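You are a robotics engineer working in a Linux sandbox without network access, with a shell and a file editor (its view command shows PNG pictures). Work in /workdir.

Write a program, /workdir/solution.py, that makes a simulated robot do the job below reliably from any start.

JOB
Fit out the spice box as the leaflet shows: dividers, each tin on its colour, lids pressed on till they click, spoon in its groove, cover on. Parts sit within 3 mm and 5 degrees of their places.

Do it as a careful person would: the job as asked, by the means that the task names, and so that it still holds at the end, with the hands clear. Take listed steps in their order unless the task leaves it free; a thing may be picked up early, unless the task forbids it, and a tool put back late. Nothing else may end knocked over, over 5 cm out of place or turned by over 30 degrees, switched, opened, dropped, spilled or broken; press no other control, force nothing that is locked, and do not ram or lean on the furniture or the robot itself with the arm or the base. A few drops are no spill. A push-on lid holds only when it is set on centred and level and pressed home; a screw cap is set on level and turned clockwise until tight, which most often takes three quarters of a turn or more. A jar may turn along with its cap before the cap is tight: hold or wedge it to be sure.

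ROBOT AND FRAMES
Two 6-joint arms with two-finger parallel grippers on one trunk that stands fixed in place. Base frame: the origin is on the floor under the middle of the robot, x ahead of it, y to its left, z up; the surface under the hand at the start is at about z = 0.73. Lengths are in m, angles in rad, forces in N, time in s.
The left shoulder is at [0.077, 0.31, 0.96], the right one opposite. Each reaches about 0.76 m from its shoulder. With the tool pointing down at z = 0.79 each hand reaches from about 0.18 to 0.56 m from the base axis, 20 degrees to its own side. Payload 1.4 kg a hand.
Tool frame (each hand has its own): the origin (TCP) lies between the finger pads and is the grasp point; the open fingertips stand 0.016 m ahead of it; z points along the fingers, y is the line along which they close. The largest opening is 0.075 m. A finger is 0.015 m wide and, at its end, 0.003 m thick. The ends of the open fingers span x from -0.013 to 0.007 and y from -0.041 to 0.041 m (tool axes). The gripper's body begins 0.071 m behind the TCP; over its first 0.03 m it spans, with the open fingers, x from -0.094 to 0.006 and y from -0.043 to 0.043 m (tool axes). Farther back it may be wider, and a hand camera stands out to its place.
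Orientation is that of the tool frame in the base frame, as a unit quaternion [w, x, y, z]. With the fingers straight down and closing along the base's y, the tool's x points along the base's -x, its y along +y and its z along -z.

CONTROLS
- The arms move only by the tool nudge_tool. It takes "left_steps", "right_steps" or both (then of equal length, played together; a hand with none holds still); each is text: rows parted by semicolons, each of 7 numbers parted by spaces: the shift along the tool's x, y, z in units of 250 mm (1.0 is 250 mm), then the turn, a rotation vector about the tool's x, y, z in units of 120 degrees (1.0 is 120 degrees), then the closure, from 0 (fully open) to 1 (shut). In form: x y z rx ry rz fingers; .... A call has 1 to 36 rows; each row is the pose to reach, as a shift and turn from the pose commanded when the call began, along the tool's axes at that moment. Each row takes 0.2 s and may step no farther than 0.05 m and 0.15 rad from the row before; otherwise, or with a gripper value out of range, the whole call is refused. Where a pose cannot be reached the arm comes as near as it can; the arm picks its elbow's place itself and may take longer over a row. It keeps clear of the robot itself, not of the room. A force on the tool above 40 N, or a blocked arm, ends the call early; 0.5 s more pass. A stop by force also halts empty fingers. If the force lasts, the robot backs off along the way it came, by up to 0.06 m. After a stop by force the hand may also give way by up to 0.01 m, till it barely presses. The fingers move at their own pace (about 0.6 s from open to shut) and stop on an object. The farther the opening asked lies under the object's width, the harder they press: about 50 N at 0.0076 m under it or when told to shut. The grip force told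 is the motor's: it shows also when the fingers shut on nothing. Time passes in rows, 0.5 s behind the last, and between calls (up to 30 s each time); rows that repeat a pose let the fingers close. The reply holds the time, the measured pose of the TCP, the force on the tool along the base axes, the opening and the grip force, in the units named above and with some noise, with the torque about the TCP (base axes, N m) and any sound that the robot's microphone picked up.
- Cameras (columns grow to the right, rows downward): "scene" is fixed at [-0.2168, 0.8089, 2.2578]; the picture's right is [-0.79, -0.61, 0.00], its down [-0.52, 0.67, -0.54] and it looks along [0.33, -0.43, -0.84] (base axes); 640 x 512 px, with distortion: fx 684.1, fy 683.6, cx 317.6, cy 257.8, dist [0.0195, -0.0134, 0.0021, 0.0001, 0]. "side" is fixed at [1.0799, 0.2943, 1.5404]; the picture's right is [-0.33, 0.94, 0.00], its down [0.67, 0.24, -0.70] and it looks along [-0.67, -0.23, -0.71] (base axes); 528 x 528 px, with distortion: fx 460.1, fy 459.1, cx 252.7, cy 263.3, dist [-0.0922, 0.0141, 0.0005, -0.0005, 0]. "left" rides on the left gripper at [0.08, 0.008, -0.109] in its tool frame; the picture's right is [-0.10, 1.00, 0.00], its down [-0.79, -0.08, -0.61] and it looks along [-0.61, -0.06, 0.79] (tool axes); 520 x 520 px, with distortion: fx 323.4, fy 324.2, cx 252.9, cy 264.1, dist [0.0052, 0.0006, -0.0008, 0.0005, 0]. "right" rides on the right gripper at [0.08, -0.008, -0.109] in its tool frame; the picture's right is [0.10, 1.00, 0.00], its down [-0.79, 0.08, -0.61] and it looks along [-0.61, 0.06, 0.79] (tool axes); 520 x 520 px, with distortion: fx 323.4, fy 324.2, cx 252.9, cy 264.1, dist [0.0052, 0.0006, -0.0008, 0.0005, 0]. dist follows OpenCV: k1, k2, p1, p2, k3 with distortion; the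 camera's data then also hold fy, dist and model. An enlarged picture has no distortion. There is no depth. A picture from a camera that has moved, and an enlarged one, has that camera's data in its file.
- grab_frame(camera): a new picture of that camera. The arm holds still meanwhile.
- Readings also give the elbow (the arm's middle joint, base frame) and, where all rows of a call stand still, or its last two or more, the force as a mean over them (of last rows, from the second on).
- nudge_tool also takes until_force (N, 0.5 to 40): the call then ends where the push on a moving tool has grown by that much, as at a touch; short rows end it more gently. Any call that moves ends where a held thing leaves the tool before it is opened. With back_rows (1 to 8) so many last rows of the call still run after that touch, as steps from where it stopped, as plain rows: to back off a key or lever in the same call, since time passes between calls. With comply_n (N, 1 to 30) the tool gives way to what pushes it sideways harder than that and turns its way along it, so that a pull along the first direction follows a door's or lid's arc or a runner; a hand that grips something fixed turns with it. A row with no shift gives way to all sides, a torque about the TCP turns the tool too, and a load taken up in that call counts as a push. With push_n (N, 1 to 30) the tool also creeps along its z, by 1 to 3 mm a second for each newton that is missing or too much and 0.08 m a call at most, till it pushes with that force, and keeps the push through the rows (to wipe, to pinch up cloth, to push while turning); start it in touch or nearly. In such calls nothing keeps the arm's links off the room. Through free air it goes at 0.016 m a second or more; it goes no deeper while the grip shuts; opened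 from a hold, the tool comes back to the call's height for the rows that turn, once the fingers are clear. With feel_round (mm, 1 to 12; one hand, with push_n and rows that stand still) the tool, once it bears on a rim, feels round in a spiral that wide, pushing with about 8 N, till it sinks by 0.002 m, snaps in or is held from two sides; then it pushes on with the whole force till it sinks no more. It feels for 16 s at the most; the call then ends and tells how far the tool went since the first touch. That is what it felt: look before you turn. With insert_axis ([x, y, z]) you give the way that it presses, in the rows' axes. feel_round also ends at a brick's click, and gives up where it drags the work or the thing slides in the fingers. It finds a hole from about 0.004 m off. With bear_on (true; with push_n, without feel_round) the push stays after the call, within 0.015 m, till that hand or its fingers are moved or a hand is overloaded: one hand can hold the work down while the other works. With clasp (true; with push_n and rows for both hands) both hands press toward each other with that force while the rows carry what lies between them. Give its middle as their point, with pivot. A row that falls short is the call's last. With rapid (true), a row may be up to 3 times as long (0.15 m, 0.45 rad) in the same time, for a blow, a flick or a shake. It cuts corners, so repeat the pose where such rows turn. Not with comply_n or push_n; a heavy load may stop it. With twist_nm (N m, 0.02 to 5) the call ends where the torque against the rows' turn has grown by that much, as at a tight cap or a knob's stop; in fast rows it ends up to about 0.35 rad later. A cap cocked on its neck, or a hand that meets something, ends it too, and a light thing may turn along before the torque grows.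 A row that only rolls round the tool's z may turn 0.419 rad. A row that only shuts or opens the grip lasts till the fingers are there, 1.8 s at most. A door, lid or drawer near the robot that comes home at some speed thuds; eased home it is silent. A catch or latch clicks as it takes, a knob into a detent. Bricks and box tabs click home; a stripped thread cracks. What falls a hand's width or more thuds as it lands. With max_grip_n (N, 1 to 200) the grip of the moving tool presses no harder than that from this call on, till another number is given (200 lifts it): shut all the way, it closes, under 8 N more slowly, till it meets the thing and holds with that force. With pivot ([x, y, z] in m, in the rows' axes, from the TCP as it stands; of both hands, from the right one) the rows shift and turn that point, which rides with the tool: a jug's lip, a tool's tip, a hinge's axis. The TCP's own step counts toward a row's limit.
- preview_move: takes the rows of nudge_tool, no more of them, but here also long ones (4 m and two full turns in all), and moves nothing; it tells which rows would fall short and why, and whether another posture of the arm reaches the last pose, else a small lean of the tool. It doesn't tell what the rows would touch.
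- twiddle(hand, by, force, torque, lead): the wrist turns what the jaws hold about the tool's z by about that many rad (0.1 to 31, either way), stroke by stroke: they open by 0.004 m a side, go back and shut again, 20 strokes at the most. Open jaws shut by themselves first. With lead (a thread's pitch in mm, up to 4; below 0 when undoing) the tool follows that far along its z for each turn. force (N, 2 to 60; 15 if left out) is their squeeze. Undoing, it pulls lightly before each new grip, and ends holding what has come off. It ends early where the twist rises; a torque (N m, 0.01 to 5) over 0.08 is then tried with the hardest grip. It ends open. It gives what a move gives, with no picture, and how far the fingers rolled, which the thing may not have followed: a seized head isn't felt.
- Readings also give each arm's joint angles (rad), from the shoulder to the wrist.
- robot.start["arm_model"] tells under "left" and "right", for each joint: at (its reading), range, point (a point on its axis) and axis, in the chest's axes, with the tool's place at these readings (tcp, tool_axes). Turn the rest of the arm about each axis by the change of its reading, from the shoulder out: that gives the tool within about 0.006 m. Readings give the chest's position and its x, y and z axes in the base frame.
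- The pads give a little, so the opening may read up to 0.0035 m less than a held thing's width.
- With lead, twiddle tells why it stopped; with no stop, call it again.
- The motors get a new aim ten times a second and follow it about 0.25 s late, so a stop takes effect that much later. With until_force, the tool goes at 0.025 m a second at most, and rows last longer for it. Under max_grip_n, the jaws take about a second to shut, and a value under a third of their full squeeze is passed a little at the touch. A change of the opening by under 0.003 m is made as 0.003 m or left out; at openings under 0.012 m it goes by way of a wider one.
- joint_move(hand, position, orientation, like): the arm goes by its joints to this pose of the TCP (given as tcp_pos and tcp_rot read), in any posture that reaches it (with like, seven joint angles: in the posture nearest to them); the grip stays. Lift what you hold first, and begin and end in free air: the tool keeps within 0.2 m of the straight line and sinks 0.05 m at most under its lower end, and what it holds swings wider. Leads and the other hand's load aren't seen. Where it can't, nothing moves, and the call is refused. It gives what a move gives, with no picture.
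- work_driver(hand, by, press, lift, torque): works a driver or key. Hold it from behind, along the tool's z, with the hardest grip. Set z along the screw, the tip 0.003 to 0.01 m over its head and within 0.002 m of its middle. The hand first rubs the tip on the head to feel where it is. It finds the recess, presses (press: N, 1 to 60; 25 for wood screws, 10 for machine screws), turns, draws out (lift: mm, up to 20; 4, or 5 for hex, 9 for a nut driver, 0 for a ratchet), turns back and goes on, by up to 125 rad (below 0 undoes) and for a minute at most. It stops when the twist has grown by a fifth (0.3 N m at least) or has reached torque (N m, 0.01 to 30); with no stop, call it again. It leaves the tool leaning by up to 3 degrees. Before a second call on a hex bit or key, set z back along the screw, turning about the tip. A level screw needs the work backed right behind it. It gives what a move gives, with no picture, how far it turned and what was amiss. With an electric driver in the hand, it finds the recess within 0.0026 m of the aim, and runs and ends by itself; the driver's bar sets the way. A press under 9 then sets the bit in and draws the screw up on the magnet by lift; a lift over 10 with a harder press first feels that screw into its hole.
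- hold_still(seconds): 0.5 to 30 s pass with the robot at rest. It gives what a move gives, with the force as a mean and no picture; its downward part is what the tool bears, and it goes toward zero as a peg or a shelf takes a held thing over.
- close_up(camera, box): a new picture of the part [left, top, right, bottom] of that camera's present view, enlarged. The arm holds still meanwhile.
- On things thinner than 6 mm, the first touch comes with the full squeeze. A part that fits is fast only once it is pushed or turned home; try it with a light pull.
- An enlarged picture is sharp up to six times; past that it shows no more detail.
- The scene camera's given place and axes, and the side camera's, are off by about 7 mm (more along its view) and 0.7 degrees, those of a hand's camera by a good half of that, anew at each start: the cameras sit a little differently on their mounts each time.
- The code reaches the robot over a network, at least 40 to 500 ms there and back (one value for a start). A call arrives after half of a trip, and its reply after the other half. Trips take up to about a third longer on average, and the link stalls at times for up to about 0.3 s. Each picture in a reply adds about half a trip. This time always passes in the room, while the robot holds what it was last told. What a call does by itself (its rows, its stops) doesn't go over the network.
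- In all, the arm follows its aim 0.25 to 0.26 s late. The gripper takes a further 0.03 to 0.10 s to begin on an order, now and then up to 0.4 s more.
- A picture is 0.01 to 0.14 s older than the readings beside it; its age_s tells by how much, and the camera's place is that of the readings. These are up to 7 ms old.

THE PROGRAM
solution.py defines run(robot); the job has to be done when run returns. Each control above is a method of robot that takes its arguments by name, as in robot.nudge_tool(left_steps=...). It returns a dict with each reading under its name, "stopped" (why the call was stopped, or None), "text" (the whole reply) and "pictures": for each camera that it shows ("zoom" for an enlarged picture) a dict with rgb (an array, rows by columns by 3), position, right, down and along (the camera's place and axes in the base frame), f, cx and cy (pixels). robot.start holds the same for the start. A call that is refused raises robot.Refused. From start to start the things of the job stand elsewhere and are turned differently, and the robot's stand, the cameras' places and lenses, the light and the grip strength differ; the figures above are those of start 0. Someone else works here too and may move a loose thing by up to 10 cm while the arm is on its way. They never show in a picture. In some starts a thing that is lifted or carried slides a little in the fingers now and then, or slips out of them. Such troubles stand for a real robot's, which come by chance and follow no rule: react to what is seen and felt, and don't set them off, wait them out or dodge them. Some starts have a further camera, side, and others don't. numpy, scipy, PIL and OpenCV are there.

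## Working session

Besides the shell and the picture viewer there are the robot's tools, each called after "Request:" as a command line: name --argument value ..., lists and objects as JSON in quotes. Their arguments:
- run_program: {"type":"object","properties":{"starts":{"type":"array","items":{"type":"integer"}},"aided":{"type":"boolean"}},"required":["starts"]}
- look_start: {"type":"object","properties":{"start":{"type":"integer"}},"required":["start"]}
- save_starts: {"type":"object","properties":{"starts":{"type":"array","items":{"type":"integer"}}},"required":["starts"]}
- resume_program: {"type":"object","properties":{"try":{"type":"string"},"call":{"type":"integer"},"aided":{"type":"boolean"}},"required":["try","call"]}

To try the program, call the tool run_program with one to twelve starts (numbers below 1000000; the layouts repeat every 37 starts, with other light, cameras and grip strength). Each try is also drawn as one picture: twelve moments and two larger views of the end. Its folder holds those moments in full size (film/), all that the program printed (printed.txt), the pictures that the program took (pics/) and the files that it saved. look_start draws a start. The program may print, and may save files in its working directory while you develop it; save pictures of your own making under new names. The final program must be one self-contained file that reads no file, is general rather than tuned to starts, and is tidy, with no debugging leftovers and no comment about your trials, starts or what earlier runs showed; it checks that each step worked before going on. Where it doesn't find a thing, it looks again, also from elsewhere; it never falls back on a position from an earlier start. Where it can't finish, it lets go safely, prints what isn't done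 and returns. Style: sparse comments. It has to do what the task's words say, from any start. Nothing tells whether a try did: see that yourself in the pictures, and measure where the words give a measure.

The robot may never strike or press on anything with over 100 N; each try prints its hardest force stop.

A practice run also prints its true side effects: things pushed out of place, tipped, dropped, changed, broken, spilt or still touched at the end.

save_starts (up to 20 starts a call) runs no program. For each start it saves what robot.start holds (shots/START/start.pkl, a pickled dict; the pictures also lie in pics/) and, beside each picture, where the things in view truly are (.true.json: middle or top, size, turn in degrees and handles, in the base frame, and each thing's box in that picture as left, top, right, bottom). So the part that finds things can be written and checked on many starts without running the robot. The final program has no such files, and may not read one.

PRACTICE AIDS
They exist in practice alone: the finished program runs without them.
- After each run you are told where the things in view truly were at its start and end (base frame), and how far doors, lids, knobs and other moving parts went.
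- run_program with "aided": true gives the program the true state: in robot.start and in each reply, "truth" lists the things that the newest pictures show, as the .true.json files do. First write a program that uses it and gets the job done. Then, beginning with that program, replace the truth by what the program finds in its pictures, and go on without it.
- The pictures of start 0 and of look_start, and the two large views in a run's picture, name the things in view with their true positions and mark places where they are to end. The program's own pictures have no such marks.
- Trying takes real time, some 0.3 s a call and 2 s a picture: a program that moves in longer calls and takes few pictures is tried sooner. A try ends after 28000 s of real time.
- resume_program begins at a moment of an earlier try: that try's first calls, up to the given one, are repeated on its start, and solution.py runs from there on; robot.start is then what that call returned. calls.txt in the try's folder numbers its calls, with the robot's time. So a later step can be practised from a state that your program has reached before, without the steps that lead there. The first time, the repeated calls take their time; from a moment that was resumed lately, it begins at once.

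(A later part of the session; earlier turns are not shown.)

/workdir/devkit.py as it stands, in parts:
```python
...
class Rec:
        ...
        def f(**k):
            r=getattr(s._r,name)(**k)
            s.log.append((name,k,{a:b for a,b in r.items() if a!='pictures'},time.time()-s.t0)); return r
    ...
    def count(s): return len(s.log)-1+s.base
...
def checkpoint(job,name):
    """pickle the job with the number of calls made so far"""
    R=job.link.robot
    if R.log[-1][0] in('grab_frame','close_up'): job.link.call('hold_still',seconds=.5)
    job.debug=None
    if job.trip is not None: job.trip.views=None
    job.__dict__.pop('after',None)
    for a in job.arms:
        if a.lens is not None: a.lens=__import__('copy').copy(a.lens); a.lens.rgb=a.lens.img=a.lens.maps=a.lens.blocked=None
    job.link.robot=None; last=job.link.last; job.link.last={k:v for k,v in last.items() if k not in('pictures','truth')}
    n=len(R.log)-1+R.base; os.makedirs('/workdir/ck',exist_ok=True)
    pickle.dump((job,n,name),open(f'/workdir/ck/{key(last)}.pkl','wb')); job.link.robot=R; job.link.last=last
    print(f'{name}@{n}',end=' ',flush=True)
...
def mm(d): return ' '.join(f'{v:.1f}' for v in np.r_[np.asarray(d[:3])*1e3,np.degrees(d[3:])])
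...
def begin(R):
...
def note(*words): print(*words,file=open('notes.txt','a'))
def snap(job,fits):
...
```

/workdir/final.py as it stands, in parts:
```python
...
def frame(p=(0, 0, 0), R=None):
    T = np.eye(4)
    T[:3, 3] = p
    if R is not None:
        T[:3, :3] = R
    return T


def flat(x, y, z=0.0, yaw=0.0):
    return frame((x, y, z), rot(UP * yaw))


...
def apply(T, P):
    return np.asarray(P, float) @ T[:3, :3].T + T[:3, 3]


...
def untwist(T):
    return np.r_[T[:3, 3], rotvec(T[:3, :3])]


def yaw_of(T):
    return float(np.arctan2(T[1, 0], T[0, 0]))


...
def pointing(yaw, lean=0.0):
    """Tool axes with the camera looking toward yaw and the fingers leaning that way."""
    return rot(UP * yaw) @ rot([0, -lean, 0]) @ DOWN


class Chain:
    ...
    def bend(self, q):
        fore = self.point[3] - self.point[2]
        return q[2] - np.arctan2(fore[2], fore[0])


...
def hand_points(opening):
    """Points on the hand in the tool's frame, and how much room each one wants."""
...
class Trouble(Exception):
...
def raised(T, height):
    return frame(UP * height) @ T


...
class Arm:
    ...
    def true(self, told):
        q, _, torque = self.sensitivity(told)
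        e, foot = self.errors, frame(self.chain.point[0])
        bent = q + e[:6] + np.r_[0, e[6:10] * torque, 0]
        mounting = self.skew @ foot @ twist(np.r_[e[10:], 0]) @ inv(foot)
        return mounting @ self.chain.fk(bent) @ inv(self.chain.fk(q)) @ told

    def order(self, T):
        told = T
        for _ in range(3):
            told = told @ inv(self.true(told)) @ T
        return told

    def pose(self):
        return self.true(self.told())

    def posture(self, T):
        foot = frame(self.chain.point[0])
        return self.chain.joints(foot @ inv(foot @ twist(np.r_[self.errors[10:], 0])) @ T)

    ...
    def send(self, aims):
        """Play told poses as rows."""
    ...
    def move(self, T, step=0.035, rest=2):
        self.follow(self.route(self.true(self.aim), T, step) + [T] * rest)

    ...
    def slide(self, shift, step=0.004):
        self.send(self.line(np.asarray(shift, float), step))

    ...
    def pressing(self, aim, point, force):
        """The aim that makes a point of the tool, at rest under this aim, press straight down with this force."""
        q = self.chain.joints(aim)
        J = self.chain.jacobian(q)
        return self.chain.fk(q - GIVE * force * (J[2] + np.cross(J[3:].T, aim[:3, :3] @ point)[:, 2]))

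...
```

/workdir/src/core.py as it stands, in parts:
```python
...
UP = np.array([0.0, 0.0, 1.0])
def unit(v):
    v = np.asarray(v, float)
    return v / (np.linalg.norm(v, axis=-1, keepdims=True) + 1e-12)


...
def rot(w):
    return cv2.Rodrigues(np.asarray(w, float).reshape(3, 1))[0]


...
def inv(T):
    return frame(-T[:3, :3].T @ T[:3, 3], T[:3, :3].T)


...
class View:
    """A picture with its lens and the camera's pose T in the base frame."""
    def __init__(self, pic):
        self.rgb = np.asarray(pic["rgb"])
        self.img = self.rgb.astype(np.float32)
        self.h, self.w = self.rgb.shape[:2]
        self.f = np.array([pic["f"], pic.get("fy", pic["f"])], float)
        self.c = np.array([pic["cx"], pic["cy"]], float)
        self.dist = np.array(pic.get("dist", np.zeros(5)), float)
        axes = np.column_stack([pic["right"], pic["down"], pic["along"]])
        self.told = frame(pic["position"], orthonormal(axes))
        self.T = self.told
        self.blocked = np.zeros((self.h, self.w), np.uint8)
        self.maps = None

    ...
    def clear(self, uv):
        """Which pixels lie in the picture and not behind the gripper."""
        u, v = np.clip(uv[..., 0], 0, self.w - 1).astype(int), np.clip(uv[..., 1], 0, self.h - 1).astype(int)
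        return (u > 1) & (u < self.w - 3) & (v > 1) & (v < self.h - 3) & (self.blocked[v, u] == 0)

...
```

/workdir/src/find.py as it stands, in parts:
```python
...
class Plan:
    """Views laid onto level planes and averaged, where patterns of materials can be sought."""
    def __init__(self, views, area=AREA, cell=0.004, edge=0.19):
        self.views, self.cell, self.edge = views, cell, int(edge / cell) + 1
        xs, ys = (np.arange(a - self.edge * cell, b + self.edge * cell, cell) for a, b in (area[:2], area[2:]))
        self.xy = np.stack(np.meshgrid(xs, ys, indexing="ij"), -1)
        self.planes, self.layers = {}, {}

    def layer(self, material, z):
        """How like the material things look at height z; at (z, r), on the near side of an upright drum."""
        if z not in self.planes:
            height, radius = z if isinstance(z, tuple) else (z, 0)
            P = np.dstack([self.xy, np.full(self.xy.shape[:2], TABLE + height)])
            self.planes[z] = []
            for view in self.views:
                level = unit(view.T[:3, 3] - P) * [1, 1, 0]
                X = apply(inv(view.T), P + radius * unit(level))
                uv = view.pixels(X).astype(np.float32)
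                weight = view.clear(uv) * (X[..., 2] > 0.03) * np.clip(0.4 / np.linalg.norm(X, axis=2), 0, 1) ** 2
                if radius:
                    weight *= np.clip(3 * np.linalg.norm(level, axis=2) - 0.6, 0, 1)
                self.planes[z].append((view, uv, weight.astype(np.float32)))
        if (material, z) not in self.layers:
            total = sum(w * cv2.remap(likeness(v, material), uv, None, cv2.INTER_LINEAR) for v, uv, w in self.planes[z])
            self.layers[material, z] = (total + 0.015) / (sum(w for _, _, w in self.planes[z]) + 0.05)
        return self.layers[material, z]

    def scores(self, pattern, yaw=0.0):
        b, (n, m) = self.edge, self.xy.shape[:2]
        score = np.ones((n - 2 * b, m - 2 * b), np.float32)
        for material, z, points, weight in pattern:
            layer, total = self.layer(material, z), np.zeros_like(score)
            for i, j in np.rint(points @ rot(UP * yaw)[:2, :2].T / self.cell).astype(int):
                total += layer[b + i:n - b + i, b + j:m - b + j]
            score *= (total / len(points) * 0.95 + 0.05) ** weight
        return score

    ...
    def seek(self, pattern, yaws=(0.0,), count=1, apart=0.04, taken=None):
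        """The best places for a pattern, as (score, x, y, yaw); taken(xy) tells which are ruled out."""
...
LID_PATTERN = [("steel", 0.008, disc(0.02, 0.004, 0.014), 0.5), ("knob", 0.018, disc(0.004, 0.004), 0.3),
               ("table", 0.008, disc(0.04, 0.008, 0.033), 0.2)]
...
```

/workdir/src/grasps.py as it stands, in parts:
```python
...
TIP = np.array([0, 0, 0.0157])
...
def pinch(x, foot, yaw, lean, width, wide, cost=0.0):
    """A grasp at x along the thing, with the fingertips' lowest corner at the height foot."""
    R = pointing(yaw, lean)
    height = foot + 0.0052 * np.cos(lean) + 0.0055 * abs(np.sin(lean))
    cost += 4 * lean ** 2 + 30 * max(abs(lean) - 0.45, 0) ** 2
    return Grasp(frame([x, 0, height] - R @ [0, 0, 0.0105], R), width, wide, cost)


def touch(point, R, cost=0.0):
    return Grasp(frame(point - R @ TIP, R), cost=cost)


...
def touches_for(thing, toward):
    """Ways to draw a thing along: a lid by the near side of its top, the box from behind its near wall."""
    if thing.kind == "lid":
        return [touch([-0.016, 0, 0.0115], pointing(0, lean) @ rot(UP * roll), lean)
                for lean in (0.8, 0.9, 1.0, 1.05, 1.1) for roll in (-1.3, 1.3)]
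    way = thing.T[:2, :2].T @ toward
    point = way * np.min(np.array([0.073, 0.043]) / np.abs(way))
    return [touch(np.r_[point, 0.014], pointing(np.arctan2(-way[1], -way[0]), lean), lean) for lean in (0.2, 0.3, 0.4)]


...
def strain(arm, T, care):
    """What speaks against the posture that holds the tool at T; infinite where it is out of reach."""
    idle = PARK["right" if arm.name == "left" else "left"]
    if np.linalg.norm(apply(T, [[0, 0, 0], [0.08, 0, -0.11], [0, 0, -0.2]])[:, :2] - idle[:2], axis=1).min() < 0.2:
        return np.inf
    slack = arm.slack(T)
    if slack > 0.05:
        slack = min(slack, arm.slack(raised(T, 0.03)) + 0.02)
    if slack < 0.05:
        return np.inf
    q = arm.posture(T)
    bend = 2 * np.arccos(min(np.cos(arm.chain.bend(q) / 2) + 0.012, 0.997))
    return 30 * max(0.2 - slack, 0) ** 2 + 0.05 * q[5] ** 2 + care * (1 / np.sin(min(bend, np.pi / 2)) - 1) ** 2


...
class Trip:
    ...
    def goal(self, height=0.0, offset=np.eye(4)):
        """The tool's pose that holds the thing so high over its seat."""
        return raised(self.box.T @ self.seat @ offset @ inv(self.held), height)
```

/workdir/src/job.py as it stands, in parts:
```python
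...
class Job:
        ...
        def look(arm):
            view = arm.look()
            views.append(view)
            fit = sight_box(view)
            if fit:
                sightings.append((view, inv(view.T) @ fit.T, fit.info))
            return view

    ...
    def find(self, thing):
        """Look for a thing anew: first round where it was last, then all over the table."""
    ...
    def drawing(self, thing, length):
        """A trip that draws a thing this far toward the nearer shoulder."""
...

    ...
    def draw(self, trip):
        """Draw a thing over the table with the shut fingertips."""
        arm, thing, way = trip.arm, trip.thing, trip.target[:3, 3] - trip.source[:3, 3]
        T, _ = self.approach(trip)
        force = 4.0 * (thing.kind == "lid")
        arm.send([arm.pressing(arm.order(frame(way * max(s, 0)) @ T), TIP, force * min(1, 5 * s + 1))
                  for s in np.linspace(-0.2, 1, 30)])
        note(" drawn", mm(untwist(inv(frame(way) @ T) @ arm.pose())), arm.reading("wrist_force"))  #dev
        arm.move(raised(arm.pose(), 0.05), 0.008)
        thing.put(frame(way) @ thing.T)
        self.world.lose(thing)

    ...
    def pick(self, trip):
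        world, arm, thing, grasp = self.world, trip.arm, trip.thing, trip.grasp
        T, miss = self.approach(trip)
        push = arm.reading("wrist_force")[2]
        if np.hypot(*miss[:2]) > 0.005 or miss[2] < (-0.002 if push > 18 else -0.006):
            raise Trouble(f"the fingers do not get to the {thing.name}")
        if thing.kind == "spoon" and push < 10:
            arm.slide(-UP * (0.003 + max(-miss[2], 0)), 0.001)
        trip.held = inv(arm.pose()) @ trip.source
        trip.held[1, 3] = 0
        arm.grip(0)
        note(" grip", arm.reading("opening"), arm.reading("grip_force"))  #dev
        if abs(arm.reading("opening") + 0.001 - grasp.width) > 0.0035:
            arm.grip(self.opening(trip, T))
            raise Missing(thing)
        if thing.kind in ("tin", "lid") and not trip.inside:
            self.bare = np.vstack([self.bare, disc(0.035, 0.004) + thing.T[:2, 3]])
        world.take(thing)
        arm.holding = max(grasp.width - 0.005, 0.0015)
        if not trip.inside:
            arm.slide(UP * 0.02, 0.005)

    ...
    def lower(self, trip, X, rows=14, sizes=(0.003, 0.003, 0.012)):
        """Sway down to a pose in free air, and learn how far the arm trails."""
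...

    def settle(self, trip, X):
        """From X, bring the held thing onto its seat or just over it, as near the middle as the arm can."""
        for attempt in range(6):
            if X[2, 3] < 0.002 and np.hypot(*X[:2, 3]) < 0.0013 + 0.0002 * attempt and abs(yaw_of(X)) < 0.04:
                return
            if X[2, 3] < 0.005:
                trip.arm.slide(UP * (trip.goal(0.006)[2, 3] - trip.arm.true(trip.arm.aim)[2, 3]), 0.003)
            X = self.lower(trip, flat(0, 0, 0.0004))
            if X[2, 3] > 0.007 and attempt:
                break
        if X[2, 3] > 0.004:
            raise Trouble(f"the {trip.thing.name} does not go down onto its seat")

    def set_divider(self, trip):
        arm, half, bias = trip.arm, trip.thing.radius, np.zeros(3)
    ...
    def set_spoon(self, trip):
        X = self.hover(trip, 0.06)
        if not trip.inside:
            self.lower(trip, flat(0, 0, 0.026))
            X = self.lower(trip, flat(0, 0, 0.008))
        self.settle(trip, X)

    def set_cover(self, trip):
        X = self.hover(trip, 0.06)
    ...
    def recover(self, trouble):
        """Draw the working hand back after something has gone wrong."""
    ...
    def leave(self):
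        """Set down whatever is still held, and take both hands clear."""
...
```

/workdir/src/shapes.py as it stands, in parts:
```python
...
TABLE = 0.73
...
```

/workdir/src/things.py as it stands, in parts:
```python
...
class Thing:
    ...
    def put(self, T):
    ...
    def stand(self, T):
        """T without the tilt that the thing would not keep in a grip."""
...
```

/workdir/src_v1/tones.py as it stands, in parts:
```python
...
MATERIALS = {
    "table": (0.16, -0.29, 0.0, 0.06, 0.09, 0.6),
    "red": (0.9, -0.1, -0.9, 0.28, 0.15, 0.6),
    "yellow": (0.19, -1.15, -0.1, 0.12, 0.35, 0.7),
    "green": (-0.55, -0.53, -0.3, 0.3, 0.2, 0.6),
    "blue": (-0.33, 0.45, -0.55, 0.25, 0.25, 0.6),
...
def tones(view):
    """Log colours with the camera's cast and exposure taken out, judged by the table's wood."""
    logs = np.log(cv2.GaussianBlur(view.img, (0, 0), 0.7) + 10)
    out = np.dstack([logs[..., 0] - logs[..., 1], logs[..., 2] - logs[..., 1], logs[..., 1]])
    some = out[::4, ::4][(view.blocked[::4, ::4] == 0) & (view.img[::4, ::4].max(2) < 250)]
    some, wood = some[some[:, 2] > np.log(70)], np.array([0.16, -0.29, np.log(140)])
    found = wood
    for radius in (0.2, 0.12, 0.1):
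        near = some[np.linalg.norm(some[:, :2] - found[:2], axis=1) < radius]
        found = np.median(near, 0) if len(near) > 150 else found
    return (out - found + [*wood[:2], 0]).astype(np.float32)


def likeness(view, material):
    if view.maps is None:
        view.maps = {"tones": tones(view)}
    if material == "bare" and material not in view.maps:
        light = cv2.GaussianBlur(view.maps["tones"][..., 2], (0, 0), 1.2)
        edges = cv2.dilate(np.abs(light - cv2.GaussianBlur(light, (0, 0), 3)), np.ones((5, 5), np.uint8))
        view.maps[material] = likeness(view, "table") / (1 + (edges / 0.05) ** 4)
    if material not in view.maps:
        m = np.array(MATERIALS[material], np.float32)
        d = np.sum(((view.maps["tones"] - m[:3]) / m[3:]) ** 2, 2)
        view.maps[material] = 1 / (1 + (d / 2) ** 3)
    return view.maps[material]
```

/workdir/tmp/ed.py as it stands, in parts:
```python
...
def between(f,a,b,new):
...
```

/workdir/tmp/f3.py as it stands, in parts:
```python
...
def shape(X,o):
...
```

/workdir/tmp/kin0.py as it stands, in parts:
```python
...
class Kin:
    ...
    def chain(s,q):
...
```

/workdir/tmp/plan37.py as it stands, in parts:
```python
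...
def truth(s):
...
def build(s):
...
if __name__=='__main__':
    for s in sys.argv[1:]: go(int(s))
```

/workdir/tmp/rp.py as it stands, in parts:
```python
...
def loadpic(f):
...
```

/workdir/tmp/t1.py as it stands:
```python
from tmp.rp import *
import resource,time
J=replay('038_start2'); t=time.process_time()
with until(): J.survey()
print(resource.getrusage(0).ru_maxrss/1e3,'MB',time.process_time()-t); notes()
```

View /workdir/tmp/a.png

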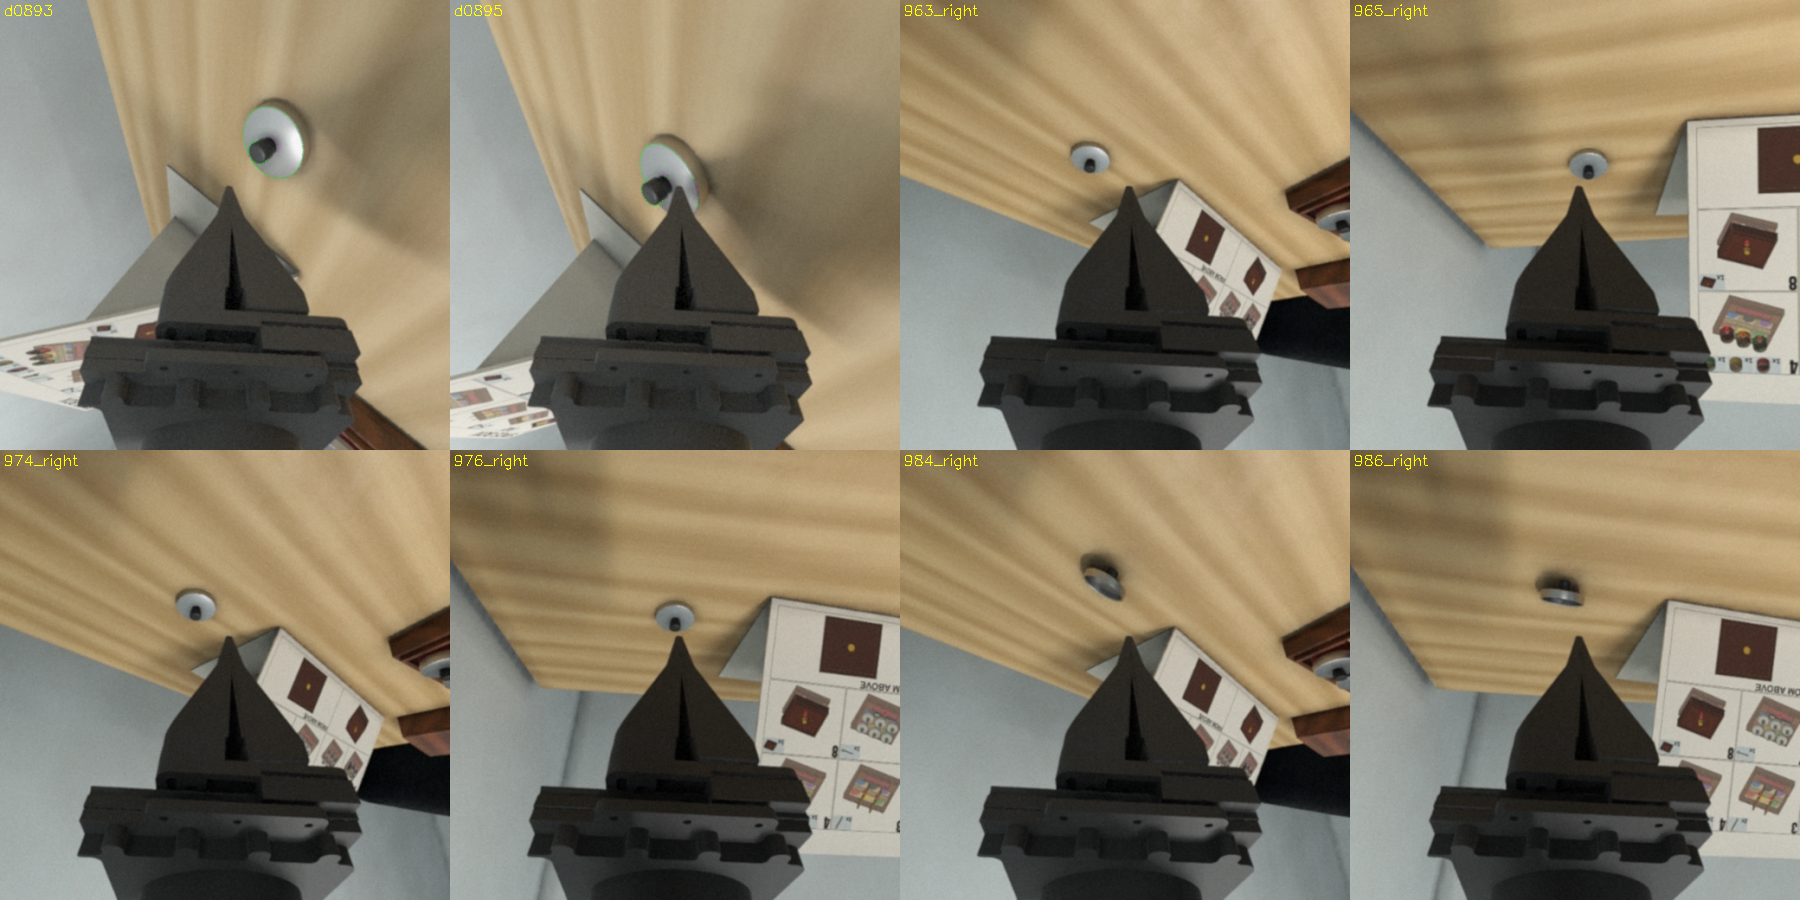

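```bash
cd /workdir && cat tmp/plan37.py | head -40; ls tmp/*.pkl shots | tr '\n' ' ' | cut -c1-900
```

```text
from tmp.ck import *
import json
def truth(s):
    T={}
    for f in glob.glob(f'/workdir/shots/{s}/pics/*.true.json'):
        d=json.load(open(f))
        for t in (d if isinstance(d,list) else d['things']): T[(t['name'],tuple(t['centre']))]=t
    return list(T.values())
NAMES=dict(cinnamon='red',ginger='yellow',cardamom='green',fennel='blue',pepper='black',cloves='purple')
def build(s):
    class S: start=pickle.load(open(f'/workdir/shots/{s}/start.pkl','rb')); Refused=Exception
    J=Job(S()); W=J.world; k=0; ds=[]
    for t in truth(s):
        n,c,y=t['name'],t['centre'],np.radians(t['yaw'])
        if n=='spice box': W.box.put(flat(*c[:2],TABLE+FLOOR,y)@flat(0,.01825))
        elif n=='long divider': L=flat(*c[:2],TABLE,y)
        elif n=='short divider': ds.append(c)
        elif n=='tin lid' and k<6: W.lids[k].put(flat(*c[:2],TABLE)); k+=1
        elif n.endswith(' tin'): [x for x in W.tins if x.colour==NAMES[n.split()[0]]][0].put(flat(*c[:2],TABLE))
        elif 'spoon' in n: W.spoon.put(flat(*c[:2],c[2]-.003,y))
        elif 'cover' in n: W.cover.put(flat(*c[:2],TABLE,y))
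    if apply(inv(L),ds[0])[1]>0: L=L@flat(0,0,0,np.pi)
    W.rack.put(L@flat(0,-.034)); W.wall=-.46
    xy=lattice((.2,-.45),(.8,.55),.004); J.bare=xy[W.distance(np.c_[xy,np.full(len(xy),TABLE+.004)],W.others())>.004]
    return J
def go(s):
    J=build(s); W=J.world; out=[]
    W.parts=[t for t in W.parts if t.T is not None]; 
    for t in W.parts:
        if t.kind=='lid' and t.tin is None: J.pair_lids()
        for leg in range(3):
            try: tr=J.plan(t)
            except Trouble: out.append(t.name[:3]+':XXX'); break
            a=tr.arm; b=[a.chain.bend(a.posture(T@tr.grasp.T)) for T in(tr.source,tr.target)]
            be=a.berth(tr.source@tr.grasp.T,hand_points(tr.grasp.wide)[0]); roll=np.arcsin(tr.source[2,1])
            if tr.cost>2.5 or be<.016 or abs(roll)>.01 or b[1]<.65: out.append('%s:%s%s c%.1f l%.0f b%.2f/%.2f'%(t.name[:3],a.name[0].upper(),'f' if tr.final else 'r',tr.cost,np.degrees(tr.grasp.lean),*b)+(' be%.0f'%(be*1e3))*bool(be<.02)+(' ro%.2f'%roll)*bool(abs(roll)>.01))
            if t.kind=='tin': J.bare=np.vstack([J.bare,disc(.035,.004)+t.T[:2,3]])
            W.take(t)
            if tr.final: W.stow(t,W.box.T@tr.seat); break
            t.put(tr.target)
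tmp/a4.pkl tmp/ba.pkl tmp/dry0.pkl tmp/finger.pkl tmp/guard.pkl tmp/guard_open.pkl tmp/guard_shut.pkl tmp/k1.pkl tmp/kd.pkl tmp/log.pkl tmp/vv.pkl  shots: 0 1 10 11 12 13 14 15 16 17 18 19 2 20 21 22 23 24 25 26 27 28 29 3 30 31 32 33 34 35 36 37 38 39 4 5 6 7 8 9 
```

```bash
cd /workdir && cat > tmp/t3.py <<'E'
from tmp.plan37 import *
E
tail -5 tmp/plan37.py; sed -i 's/^for s in/if __name__=="__main__":\n  for s in/' tmp/plan37.py; cat > tmp/t3.py <<'E'
import sys; sys.argv=sys.argv[:1]
from tmp.plan37 import *
out=[]
for s in range(40):
    T=truth(s); L=[t['centre'] for t in T if t['name']=='tin lid']; N=[t['centre'] for t in T if t['name'].endswith(' tin')]
    r=lambda c:min(np.hypot(c[0]-.077,c[1]-y) for y in(.31,-.31))
    out.append('%d:(%d) %s t%.0f'%(s,len(L),','.join('%.0f'%(1e3*v) for v in sorted(map(r,L))[::-1][:2]),1e3*max(map(r,N))))
print('; '.join(out))
for s in (0,37,1,38): print(s,[t['centre'] for t in truth(s) if t['name'] in('spice box','ginger tin')])
J=build(11); a=J.arms[1]; print(a.chain.point, a.chain.range,a.chain.tip)
for lean in (45,50,55,60):
  for h in (.012,.016,.035):
    g=pinch(0,h,0,np.radians(lean),.014,.03); P,room=hand_points(.03)
    row=[]
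    for r in np.arange(.66,.77,.01):
        T=flat(.077+r,-.31,TABLE)@g.T; row.append('%.0f:%.2f'%(r*1e3,a.chain.bend(a.posture(T))))
    print(lean,h,'clear %.0f'%((apply(T,P)[:,2].min()-TABLE)*1e3),' '.join(row))
E
./py tmp/t3.py
```

```text
            if tr.final: W.stow(t,W.box.T@tr.seat); break
            t.put(tr.target)
    print(s,' | '.join(out),flush=True)
if __name__=='__main__':
    for s in sys.argv[1:]: go(int(s))
0:(4) 614,555 t457; 1:(4) 503,454 t413; 2:(4) 508,419 t505; 3:(4) 566,476 t390; 4:(4) 599,519 t530; 5:(4) 604,554 t401; 6:(4) 516,514 t380; 7:(4) 574,568 t523; 8:(4) 588,526 t667; 9:(4) 616,604 t590; 10:(4) 551,536 t605; 11:(4) 720,699 t465; 12:(4) 514,401 t483; 13:(4) 726,584 t607; 14:(4) 552,491 t543; 15:(4) 520,495 t426; 16:(4) 452,438 t389; 17:(4) 652,596 t466; 18:(4) 570,550 t677; 19:(4) 493,390 t517; 20:(4) 651,538 t515; 21:(4) 387,353 t531; 22:(4) 511,462 t518; 23:(4) 715,656 t449; 24:(4) 467,379 t604; 25:(4) 658,488 t344; 26:(4) 579,503 t353; 27:(4) 661,574 t582; 28:(4) 608,439 t367; 29:(4) 477,384 t421; 30:(4) 625,504 t513; 31:(4) 501,452 t554; 32:(4) 655,583 t513; 33:(4) 516,475 t455; 34:(4) 610,526 t486; 35:(4) 585,434 t398; 36:(4) 612,522 t535; 37:(4) 614,555 t457; 38:(4) 503,454 t413; 39:(4) 508,419 t505
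0 [[0.515, 0.132, 0.749], [0.277, -0.081, 0.751]]
37 [[0.515, 0.132, 0.749], [0.277, -0.081, 0.751]]
1 [[0.448, 0.074, 0.749], [0.472, -0.19, 0.751]]
38 [[0.448, 0.074, 0.749], [0.472, -0.19, 0.751]]
[[ 0.1 -0.3  0.9]
 [ 0.1 -0.3  1. ]
 [ 0.3 -0.3  1. ]
 [ 0.6 -0.3  1. ]
 [ 0.7 -0.3  1.1]
 [ 0.7 -0.3  1. ]] [[-2.6  3. ]
 [-1.5  2.1]
 [ 0.   3.1]
 [-1.5  1.5]
 [ 0.   3.1]
 [-2.1  2.1]] [[-0.  -0.   1.   0.8]
 [ 0.   1.   0.  -0.3]
 [-1.   0.  -0.   1. ]
 [ 0.   0.   0.   1. ]]
45 0.012 clear 12 660:0.32 670:0.00 680:0.00 690:0.00 700:0.00 710:0.00 720:0.00 730:0.00 740:0.00 750:0.00 760:0.00
45 0.016 clear 16 660:0.32 670:0.00 680:0.00 690:0.00 700:0.00 710:0.00 720:0.00 730:0.00 740:0.00 750:0.00 760:0.00
45 0.035 clear 35 660:0.31 670:0.00 680:0.00 690:0.00 700:0.00 710:0.00 720:0.00 730:0.00 740:0.00 750:0.00 760:0.00
50 0.012 clear 12 660:0.61 670:0.47 680:0.25 690:0.00 700:0.00 710:0.00 720:0.00 730:0.00 740:0.00 750:0.00 760:0.00
50 0.016 clear 16 660:0.61 670:0.47 680:0.26 690:0.00 700:0.00 710:0.00 720:0.00 730:0.00 740:0.00 750:0.00 760:0.00
50 0.035 clear 35 660:0.61 670:0.47 680:0.25 690:0.00 700:0.00 710:0.00 720:0.00 730:0.00 740:0.00 750:0.00 760:0.00
55 0.012 clear 1 660:0.79 670:0.68 680:0.56 690:0.39 700:0.00 710:0.00 720:0.00 730:0.00 740:0.00 750:0.00 760:0.00
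55 0.016 clear 5 660:0.79 670:0.69 680:0.56 690:0.40 700:0.03 710:0.00 720:0.00 730:0.00 740:0.00 750:0.00 760:0.00
55 0.035 clear 24 660:0.80 670:0.69 680:0.57 690:0.41 700:0.10 710:0.00 720:0.00 730:0.00 740:0.00 750:0.00 760:0.00
60 0.012 clear -12 660:0.92 670:0.83 680:0.73 690:0.61 700:0.46 710:0.24 720:0.00 730:0.00 740:0.00 750:0.00 760:0.00
60 0.016 clear -8 660:0.92 670:0.83 680:0.73 690:0.61 700:0.47 710:0.25 720:0.00 730:0.00 740:0.00 750:0.00 760:0.00
60 0.035 clear 11 660:0.93 670:0.84 680:0.74 690:0.63 700:0.49 710:0.28 720:0.00 730:0.00 740:0.00 750:0.00 760:0.00
```

```bash
cd /workdir && ./py - <<'E'
from tmp.ed import *
between('find.py','''        self.xy = np.stack''','''    def scores''','''        self.xy = np.stack(np.meshgrid(xs, ys, indexing="ij"), -1)
        self.planes, self.layers = {}, {}

    def plane(self, view, height, radius=0):
        """The cells that a view sees at this height, their pixels and their weights."""
        P = np.insert(self.xy.reshape(-1, 2), 2, TABLE + height, 1)
        level = unit(view.T[:3, 3] - P) * [1, 1, 0]
        X = apply(inv(view.T), P + radius * unit(level))
        uv = view.pixels(X)
        cells = np.flatnonzero(view.clear(uv) & (X[:, 2] > 0.03))
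        weight = np.clip(0.4 / np.linalg.norm(X[cells], axis=1), 0, 1) ** 2
        if radius:
            weight *= np.clip(3 * np.linalg.norm(level[cells], axis=1) - 0.6, 0, 1)
        return cells.astype(np.int32), (np.rint(uv[cells]) @ [1, view.w]).astype(np.int32), weight.astype(np.float32)

    def layer(self, material, z):
        """How like the material things look at height z; at (z, r), on the near side of an upright drum."""
        if z not in self.planes:
            self.planes[z] = [self.plane(view, *np.atleast_1d(z)) for view in self.views]
        if (material, z) not in self.layers:
            total, seen = (np.full(self.xy.size // 2, prior, np.float32) for prior in (0.015, 0.05))
            for view, (cells, pixels, weight) in zip(self.views, self.planes[z]):
                total[cells] += weight * likeness(view, material, pixels)
                seen[cells] += weight
            self.layers[material, z] = (total / seen).reshape(self.xy.shape[:2])
        return self.layers[material, z]

''')
between('tones.py','def likeness',None,'''def likeness(view, material, pixels):
    """How like a material these pixels are; the table is bare where it shows no edges."""
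    if view.tones is None:
        colours = tones(view)
        light = cv2.GaussianBlur(colours[..., 2], (0, 0), 1.2)
        edges = cv2.dilate(np.abs(light - cv2.GaussianBlur(light, (0, 0), 3)), np.ones((5, 5), np.uint8))
        view.tones = np.dstack([cv2.blur(colours, (2, 2)), edges]).reshape(-1, 4).astype(np.float16)
    seen = view.tones[pixels].astype(np.float32)
    m = np.array(MATERIALS["table" if material == "bare" else material], np.float32)
    like = 1 / (1 + (np.sum(((seen[:, :3] - m[:3]) / m[3:]) ** 2, 1) / 2) ** 3)
    return like / (1 + (seen[:, 3] / 0.05) ** 4) if material == "bare" else like
''')
sub('tones.py','cv2.blur(colours, (2, 2))','colours')
sub('tones.py','(0, 0), 0.7)','(0, 0), 0.8)')
sub('core.py','self.maps = None','self.tones = None')
E
sed -i 's/a.lens.maps=/a.lens.tones=/' devkit.py; ./py tmp/t1.py; cat > tmp/t3.py <<'E'
import sys; sys.argv=sys.argv[:1]
from tmp.plan37 import *
from tmp.rp import loadpic
out=[]
for s in range(37):
    v=View(loadpic(f'/workdir/shots/{s}/pics/000_scene.png')); P=Plan([v],(.15,.9,-.5,.2))
    for z in (0.008,0.018):
        P.planes[z]=[(c,p,w*0+1) for c,p,w in [P.plane(v,z)]]
    F=P.seek([LID_PATTERN[0],LID_PATTERN[2]],count=9)
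    L=[t['centre'] for t in truth(s) if t['name']=='tin lid']
    F=[f for f in F if f[0]>.55]
    out.append('%d: '%s+' '.join('%.0f%s'%(1e3*np.hypot(x-.077,y+.31),'' if min(np.hypot(x-c[0],y-c[1]) for c in L)<.03 else '*(%.2f,%.2f;%.2f)'%(x,y,sc)) for sc,x,y,_ in sorted(F,key=lambda f:-np.hypot(f[1]-.077,f[2]+.31))[:3] if np.hypot(x-.077,y+.31)>.6))
print(' | '.join(out))
J=build(11); a=J.arms[1]; print(a.chain.base*1e3)
for lean in (55,60,65,70,75):
  for roll in (1.3,1.57):
    g=touch([0,0,.0233],pointing(0,np.radians(lean))@rot(UP*roll)); P,room=hand_points(0.)
    row=[]
    for r in np.arange(.70,.77,.01):
        T=flat(.077+r,-.31,TABLE)@g.T; row.append('%.0f:%.2f'%(r*1e3,a.chain.bend(a.posture(T))))
    print(lean,roll,'clear %.0f'%((apply(T,P[P[:,2]<-.03])[:,2].min()-TABLE)*1e3),' '.join(row))
E
./py tmp/t3.py
```

```text
341.144 MB 18.130344734
survey ['rac56', 'red54', 'yel49', 'gre76', 'blu51', 'bla51', 'pur53', 'lid91', 'lid90', 'lid88', 'lid88', 'lid78', 'lid71', 'spo81', 'cov49']

0: 722*(0.79,-0.45;0.77) 715*(0.74,-0.05;0.78) 630 | 1: 776*(0.77,0.04;0.82) 756*(0.77,0.00;0.82) 710*(0.75,-0.10;0.82) | 2: 652*(0.71,-0.17;0.81) 649*(0.72,-0.38;0.84) 646*(0.72,-0.34;0.82) | 3: 895*(0.86,0.13;0.79) 866*(0.85,0.08;0.78) 760*(0.81,-0.12;0.85) | 4: 746*(0.81,-0.42;0.79) 654*(0.68,-0.05;0.82) 643*(0.71,-0.18;0.91) | 5: 724*(0.65,0.13;0.78) 624*(0.63,-0.02;0.82) 617 | 6: 702*(0.67,0.07;0.79) 639*(0.67,-0.07;0.80) | 7: 793*(0.85,-0.13;0.88) 606*(0.66,-0.48;0.83) | 8: 897*(0.86,0.12;0.81) 846*(0.86,0.02;0.80) 799*(0.85,-0.11;0.83) | 9: 827*(0.85,-0.02;0.83) 676*(0.74,-0.43;0.83) 633*(0.70,-0.43;0.80) | 10: 747*(0.80,-0.13;0.83) 737*(0.80,-0.18;0.83) 733*(0.81,-0.39;0.88) | 11: 879*(0.88,0.05;0.82) 867*(0.88,0.01;0.81) 833*(0.88,-0.10;0.88) | 12: 787*(0.86,-0.36;0.81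) 786*(0.86,-0.28;0.81) 785*(0.86,-0.32;0.81) | 13: 725 681*(0.67,0.03;0.80) 621*(0.68,-0.45;0.79) | 14: 735*(0.65,0.16;0.78) 711*(0.65,0.12;0.80) 641*(0.66,-0.05;0.81) | 15: 798*(0.79,0.05;0.81) 752*(0.78,-0.05;0.88) | 16: 795*(0.87,-0.37;0.78) 748*(0.81,-0.44;0.78) 685*(0.75,-0.44;0.79) | 17: 912*(0.87,0.14;0.82) 873*(0.89,0.01;0.86) 754*(0.83,-0.28;0.84) | 18: 844*(0.76,0.19;0.79) 813*(0.75,0.14;0.80) 728*(0.75,-0.03;0.83) | 19: 785*(0.84,-0.48;0.82) 754*(0.78,-0.04;0.87) 645*(0.71,-0.17;0.84) | 20: 922*(0.87,0.16;0.80) 902*(0.87,0.12;0.82) 634*(0.70,-0.44;0.80) | 21: 694*(0.72,-0.04;0.88) 638*(0.70,-0.46;0.82) | 22: 825*(0.90,-0.39;0.82) 822*(0.90,-0.34;0.81) 756*(0.81,-0.11;0.84) | 23: 858*(0.90,-0.06;0.81) 830*(0.89,-0.16;0.87) 727*(0.80,-0.36;0.88) | 24: 767*(0.67,0.17;0.79) 726*(0.67,0.11;0.79) 648*(0.66,-0.03;0.83) | 25: 710*(0.71,0.00;0.87) 658 | 26: 687*(0.61,0.13;0.78) | 27: 658 | 28: 839*(0.75,0.20;0.80) 807*(0.74,0.15;0.80) 719*(0.73,-0.01;0.87) | 29: 860*(0.78,0.19;0.80) 830*(0.78,0.13;0.79) 775*(0.79,0.00;0.87) | 30: 638*(0.70,-0.44;0.83) 627 | 31: 679*(0.71,-0.06;0.87) | 32: 761*(0.71,0.11;0.79) 739*(0.71,0.07;0.79) 680*(0.72,-0.10;0.81) | 33: 660*(0.69,-0.06;0.83) | 34: 916*(0.86,0.17;0.80) 899*(0.86,0.13;0.80) 873*(0.87,0.06;0.80) | 35: 665*(0.65,0.03;0.79) | 36: 768*(0.82,-0.11;0.79) 628*(0.69,-0.45;0.84) 612*(0.60,0.01;0.94)
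[  60. -300.]
55 1.3 clear 36 700:0.54 710:0.37 720:0.00 730:0.00 740:0.00 750:0.00 760:0.00 770:0.00
55 1.57 clear 36 700:0.62 710:0.47 720:0.26 730:0.00 740:0.00 750:0.00 760:0.00 770:0.00
60 1.3 clear 28 700:0.68 710:0.55 720:0.39 730:0.00 740:0.00 750:0.00 760:0.00 770:0.00
60 1.57 clear 28 700:0.73 710:0.61 720:0.47 730:0.25 740:0.00 750:0.00 760:0.00 770:0.00
65 1.3 clear 19 700:0.77 710:0.66 720:0.53 730:0.35 740:0.00 750:0.00 760:0.00 770:0.00
65 1.57 clear 19 700:0.79 710:0.69 720:0.57 730:0.41 740:0.13 750:0.00 760:0.00 770:0.00
70 1.3 clear 11 700:0.82 710:0.72 720:0.60 730:0.46 740:0.24 750:0.00 760:0.00 770:0.00
70 1.57 clear 11 700:0.83 710:0.73 720:0.62 730:0.48 740:0.28 750:0.00 760:0.00 770:0.00
75 1.3 clear -1 700:0.84 710:0.75 720:0.64 730:0.50 740:0.32 750:0.00 760:0.00 770:0.00
75 1.57 clear 2 700:0.84 710:0.74 720:0.63 730:0.50 740:0.31 750:0.00 760:0.00 770:0.00
```

```bash
cd /workdir && ./py - <<'E'
from tmp.ed import *
between('grasps.py','''    """Ways to draw a thing along''','''    way = thing.T[:2, :2].T''','''    """Ways to draw a thing along: a lid by a finger laid over its knob, the box from behind its near wall."""
    if thing.kind == "lid":
        return [touch([0.007, 0, 0.026], pointing(0, lean) @ rot(UP * roll), 0.5 * lean)
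                for lean in (0.9, 1.0, 1.1, 1.15, 1.2, 1.25) for roll in (-1.5, 1.5)]
''')
sub('grasps.py','''    slack = arm.slack(T)
    if slack > 0.05:
        slack = min(slack, arm.slack(raised(T, 0.03)) + 0.02)
''','''    slack = arm.slack(T)
    if slack > 0.05:
        slack = min(slack, arm.slack(raised(T, 0.03)) + 0.02)
''')
between('job.py','''        force = 4.0 * (thing.kind == "lid")''','''        note(" drawn"''','''        force = 1.5 * (thing.kind == "lid")
        arm.move(raised(T, 0.004), 0.005, 3)
        def peek(tag):  #dev
            if thing.kind != "lid": return  #dev
            fit = self.world.fit(thing, thing.T, arm.look(), 0.025); snap(self, [fit]); thing.put(thing.stand(fit.T))  #dev
            d = apply(arm.pose(), TIP) - fit.T[:3, 3]  #dev
            note("  peek", tag, "%.2f" % fit.support, "tip out %.1f side %.1f z %.1f" % (-d @ unit(way) * 1e3, d @ np.cross(UP, unit(way)) * 1e3, d[2] * 1e3), "moved", mm(untwist(inv(T0) @ fit.T)), "c", self.link.robot.count())  #dev
        T0 = thing.T; peek("hover")  #dev
        arm.send([arm.pressing(arm.order(T), TIP, f) for f in np.linspace(0, force, 5)])
        peek("down")  #dev
        for part in np.split(np.linspace(0, 1, 33)[1:], 4):
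            arm.send([arm.pressing(arm.order(frame(way * s) @ T), TIP, force) for s in part])
            thing.put(frame(way / 4 * 0.7) @ thing.T); peek("%.2f" % part[-1])  #dev
        thing.put(T0)  #dev
''')
sub('job.py','''        if thing.kind == "spoon" and push < 10:
''','''        if thing.kind == "spoon" and push < 10 and apply(T, TIP)[2] < TABLE + 0.005:
''')
sub('job.py','''    def settle(self, trip, X):
        """From X, bring the held thing onto its seat or just over it, as near the middle as the arm can."""
        for attempt in range(6):
            if X[2, 3] < 0.002 and np.hypot(*X[:2, 3]) < 0.0013 + 0.0002 * attempt and abs(yaw_of(X)) < 0.04:
                return
            if X[2, 3] < 0.005:
                trip.arm.slide(UP * (trip.goal(0.006)[2, 3] - trip.arm.true(trip.arm.aim)[2, 3]), 0.003)
            X = self.lower(trip, flat(0, 0, 0.0004))
            if X[2, 3] > 0.007 and attempt:
                break
        if X[2, 3] > 0.004:
            raise Trouble(f"the {trip.thing.name} does not go down onto its seat")
''','''    def settle(self, trip, X):
        """From X, bring the held thing or the fingertips onto its seat or just over it, as near the middle as may be."""
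        for attempt in range(7):
            least = max(-apply(inv(trip.held), FINGER[2:5])[:, 2].min(), 0)
            gap = X[2, 3] - least
            near = np.hypot(*X[:2, 3]) < 0.0013 + 0.0002 * attempt and abs(yaw_of(X)) < 0.04
            if gap < 0.002 and near or gap > 0.007 and attempt > 1 or attempt == 6:
                break
            if gap < 0.005:
                trip.arm.slide(UP * (trip.goal(least + 0.006)[2, 3] - trip.arm.true(trip.arm.aim)[2, 3]), 0.003)
            X = self.lower(trip, flat(0, 0, least + 0.0004))
        if gap > 0.004:
            raise Trouble(f"the {trip.thing.name} does not go down onto its seat")
''')
sub('job.py','''            X = self.lower(trip, flat(0, 0, 0.008))
        self.settle(trip, X)

    def set_cover''','''            X = self.lower(trip, flat(0, 0, 0.012))
        self.settle(trip, X)

    def set_cover''')
E
cat > solution.py <<'E'
import sys; sys.path.insert(0,'/workdir')
from devkit import *
from job import *
@harness
def run(R):
    J=begin(R); W=J.world
    r=lambda t:np.linalg.norm(t.T[:2,3]-J.arms[1].chain.base)
    lids=sorted([l for l in W.lids if l.T is not None],key=r)[::-1]; print([round(r(l),3) for l in lids])
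    for lid in lids[:2]:
        r0=r(lid); J.trip=trip=J.drawing(lid,max(r0-.6,.04))
        note('lid draw',r0,trip.cost,np.degrees(trip.grasp.lean),np.isfinite(trip.cost) and trip.arm.chain.bend(trip.arm.posture(trip.source@trip.grasp.T)))
        if not np.isfinite(trip.cost): continue
        try: J.draw(trip); J.find(lid); print('%.3f -> %.3f'%(r0,r(lid)))
        except Trouble as t: print(t); J.recover(t)
    J.leave()
E
```

```text
(no output)
```

Request:
run_program --starts '[11,13,23]'

```text
start 11: the program ran to its end; ended at 182 s after 83 calls; force stops 0; side effects: none; picture: runs/039_start11/film.png
truly, at the start (base frame, m): spice box middle [0.548, 0.066, 0.749], turned -88.0 degrees; long divider middle [0.426, 0.273, 0.749], turned -100.0 degrees; short divider middle [0.393, 0.279, 0.749], turned -100.0 degrees; short divider middle [0.359, 0.284, 0.749], turned -100.0 degrees; cardamom tin middle [0.379, -0.163, 0.751], turned -88.0 degrees; ginger tin middle [0.464, -0.117, 0.751], turned 121.0 degrees; cinnamon tin middle [0.452, -0.208, 0.751], turned 39.0 degrees; cloves tin middle [0.445, -0.368, 0.751], turned -91.0 degrees; pepper tin middle [0.366, -0.066, 0.751], turned 1.0 degrees; fennel tin middle [0.54, -0.263, 0.751], turned -162.0 degrees; steel spice spoon middle [0.406, 0.073, 0.744], turned -76.0 degrees; spice box cover middle [0.573, 0.328, 0.768], turned -82.0 degrees; tin lid middle [0.545, -0.08, 0.742], turned -85.0 degrees; tin lid middle [0.785, -0.177, 0.742], turned -77.0 degrees; tin lid middle [0.528, -0.362, 0.742], turned -124.0 degrees; tin lid middle [0.775, -0.274, 0.742], turned 114.0 degrees
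truly, at the end (base frame, m): spice box middle [0.548, 0.066, 0.749], turned -88.0 degrees; long divider middle [0.426, 0.273, 0.749], turned -100.0 degrees; short divider middle [0.393, 0.279, 0.749], turned -100.0 degrees; short divider middle [0.359, 0.284, 0.749], turned -100.0 degrees; cardamom tin middle [0.379, -0.163, 0.751], turned -88.0 degrees; ginger tin middle [0.464, -0.117, 0.751], turned 121.0 degrees; cinnamon tin middle [0.452, -0.208, 0.751], turned 39.0 degrees; cloves tin middle [0.445, -0.368, 0.751], turned -91.0 degrees; pepper tin middle [0.366, -0.066, 0.751], turned 1.0 degrees; fennel tin middle [0.518, -0.268, 0.751], turned -154.0 degrees; steel spice spoon middle [0.406, 0.073, 0.744], turned -76.0 degrees; spice box cover middle [0.573, 0.328, 0.768], turned -82.0 degrees; tin lid middle [0.545, -0.08, 0.742], turned -85.0 degrees; tin lid middle [0.779, -0.178, 0.742], turned -77.0 degrees; tin lid middle [0.528, -0.362, 0.742], turned -124.0 degrees; tin lid middle [0.773, -0.274, 0.742], turned 114.0 degrees
S@40 [np.float64(0.735), np.float64(0.719), np.float64(0.635), np.float64(0.534), np.float64(0.516), np.float64(0.474)]
0.735 -> 0.577
0.719 -> 0.717

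start 13: the program ran to its end; ended at 17 s after 12 calls; force stops 0; side effects: none; picture: runs/039_start13/film.png
truly, at the start (base frame, m): spice box middle [0.491, 0.13, 0.749], turned 160.0 degrees; long divider middle [0.373, 0.416, 0.749], turned -79.0 degrees; short divider middle [0.34, 0.409, 0.749], turned -79.0 degrees; short divider middle [0.307, 0.402, 0.749], turned -79.0 degrees; cardamom tin middle [0.626, -0.052, 0.751], turned 149.0 degrees; ginger tin middle [0.322, 0.032, 0.751], turned -10.0 degrees; cinnamon tin middle [0.42, -0.123, 0.751], turned 116.0 degrees; cloves tin middle [0.466, -0.28, 0.751], turned 3.0 degrees; pepper tin middle [0.329, -0.061, 0.751], turned -143.0 degrees; fennel tin middle [0.421, -0.036, 0.751], turned -45.0 degrees; steel spice spoon middle [0.322, 0.247, 0.739], turned 110.0 degrees; spice box cover middle [0.527, 0.379, 0.768], turned 0.0 degrees; tin lid middle [0.512, -0.036, 0.742], turned 2.0 degrees; tin lid middle [0.661, -0.288, 0.742], turned -150.0 degrees; tin lid middle [0.479, -0.203, 0.742], turned -96.0 degrees; tin lid middle [0.761, -0.068, 0.742], turned 150.0 degrees
truly, at the end (base frame, m): spice box middle [0.491, 0.13, 0.749], turned 160.0 degrees; long divider middle [0.373, 0.416, 0.749], turned -79.0 degrees; short divider middle [0.34, 0.409, 0.749], turned -79.0 degrees; short divider middle [0.307, 0.402, 0.749], turned -79.0 degrees; cardamom tin middle [0.626, -0.052, 0.751], turned 149.0 degrees; ginger tin middle [0.322, 0.032, 0.751], turned -10.0 degrees; cinnamon tin middle [0.42, -0.123, 0.751], turned 116.0 degrees; cloves tin middle [0.466, -0.28, 0.751], turned 3.0 degrees; pepper tin middle [0.329, -0.061, 0.751], turned -143.0 degrees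; fennel tin middle [0.421, -0.036, 0.751], turned -45.0 degrees; steel spice spoon middle [0.322, 0.247, 0.739], turned 110.0 degrees; spice box cover middle [0.527, 0.379, 0.768], turned 0.0 degrees; tin lid middle [0.512, -0.036, 0.742], turned 2.0 degrees; tin lid middle [0.661, -0.288, 0.742], turned -150.0 degrees; tin lid middle [0.479, -0.203, 0.742], turned -96.0 degrees; tin lid middle [0.761, -0.068, 0.742], turned 150.0 degrees
    ~~~~~~~~~~~^^^^^^^^^^^^^^^^^^^^^^^^^^^^^^^^^^^^^^^^^^^^^^^^^^^^^^^
  File "/workdir/src/arm.py", line 166, in follow
    self.send([self.order(T) for T in path])
    ~~~~~~~~~^^^^^^^^^^^^^^^^^^^^^^^^^^^^^^^
  File "/workdir/src/arm.py", line 161, in send
    raise Trouble(reply["stopped"])
arm.Trouble: stopped in row 5 (right hand): the arm was blocked; the commanded pose is now the measured one

start 23: the program ran to its end; ended at 109 s after 62 calls; force stops 0; side effects: none; picture: runs/039_start23/film.png
truly, at the start (base frame, m): spice box middle [0.498, 0.08, 0.749], turned 88.0 degrees; long divider middle [0.434, 0.36, 0.749], turned -88.0 degrees; short divider middle [0.4, 0.359, 0.749], turned -88.0 degrees; short divider middle [0.366, 0.357, 0.749], turned -88.0 degrees; cardamom tin middle [0.351, -0.349, 0.751], turned -56.0 degrees; ginger tin middle [0.439, -0.205, 0.751], turned -7.0 degrees; cinnamon tin middle [0.368, -0.236, 0.751], turned 7.0 degrees; cloves tin middle [0.524, -0.265, 0.751], turned 50.0 degrees; pepper tin middle [0.493, -0.341, 0.751], turned 10.0 degrees; fennel tin middle [0.438, -0.083, 0.751], turned -87.0 degrees; steel spice spoon middle [0.362, -0.061, 0.733], turned -84.0 degrees; spice box cover middle [0.565, 0.368, 0.768], turned 89.0 degrees; tin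 lid middle [0.571, -0.071, 0.742], turned 18.0 degrees; tin lid middle [0.658, 0.043, 0.742], turned 86.0 degrees; tin lid middle [0.791, -0.277, 0.742], turned 33.0 degrees; tin lid middle [0.669, -0.027, 0.742], turned 91.0 degrees
truly, at the end (base frame, m): spice box middle [0.498, 0.08, 0.749], turned 88.0 degrees; long divider middle [0.434, 0.36, 0.749], turned -88.0 degrees; short divider middle [0.4, 0.359, 0.749], turned -88.0 degrees; short divider middle [0.366, 0.357, 0.749], turned -88.0 degrees; cardamom tin middle [0.351, -0.349, 0.751], turned -56.0 degrees; ginger tin middle [0.439, -0.205, 0.751], turned -7.0 degrees; cinnamon tin middle [0.368, -0.236, 0.751], turned 7.0 degrees; cloves tin middle [0.519, -0.266, 0.751], turned 53.0 degrees; pepper tin middle [0.493, -0.341, 0.751], turned 10.0 degrees; fennel tin middle [0.438, -0.083, 0.751], turned -87.0 degrees; steel spice spoon middle [0.362, -0.061, 0.733], turned -84.0 degrees; spice box cover middle [0.565, 0.368, 0.768], turned 89.0 degrees; tin lid middle [0.571, -0.071, 0.742], turned 18.0 degrees; tin lid middle [0.658, 0.043, 0.742], turned 86.0 degrees; tin lid middle [0.788, -0.277, 0.742], turned 33.0 degrees; tin lid middle [0.669, -0.027, 0.742], turned 91.0 degrees
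S@40 [np.float64(0.731), np.float64(0.689), np.float64(0.667), np.float64(0.634), np.float64(0.558), np.float64(0.513)]
0.731 -> 0.725
```

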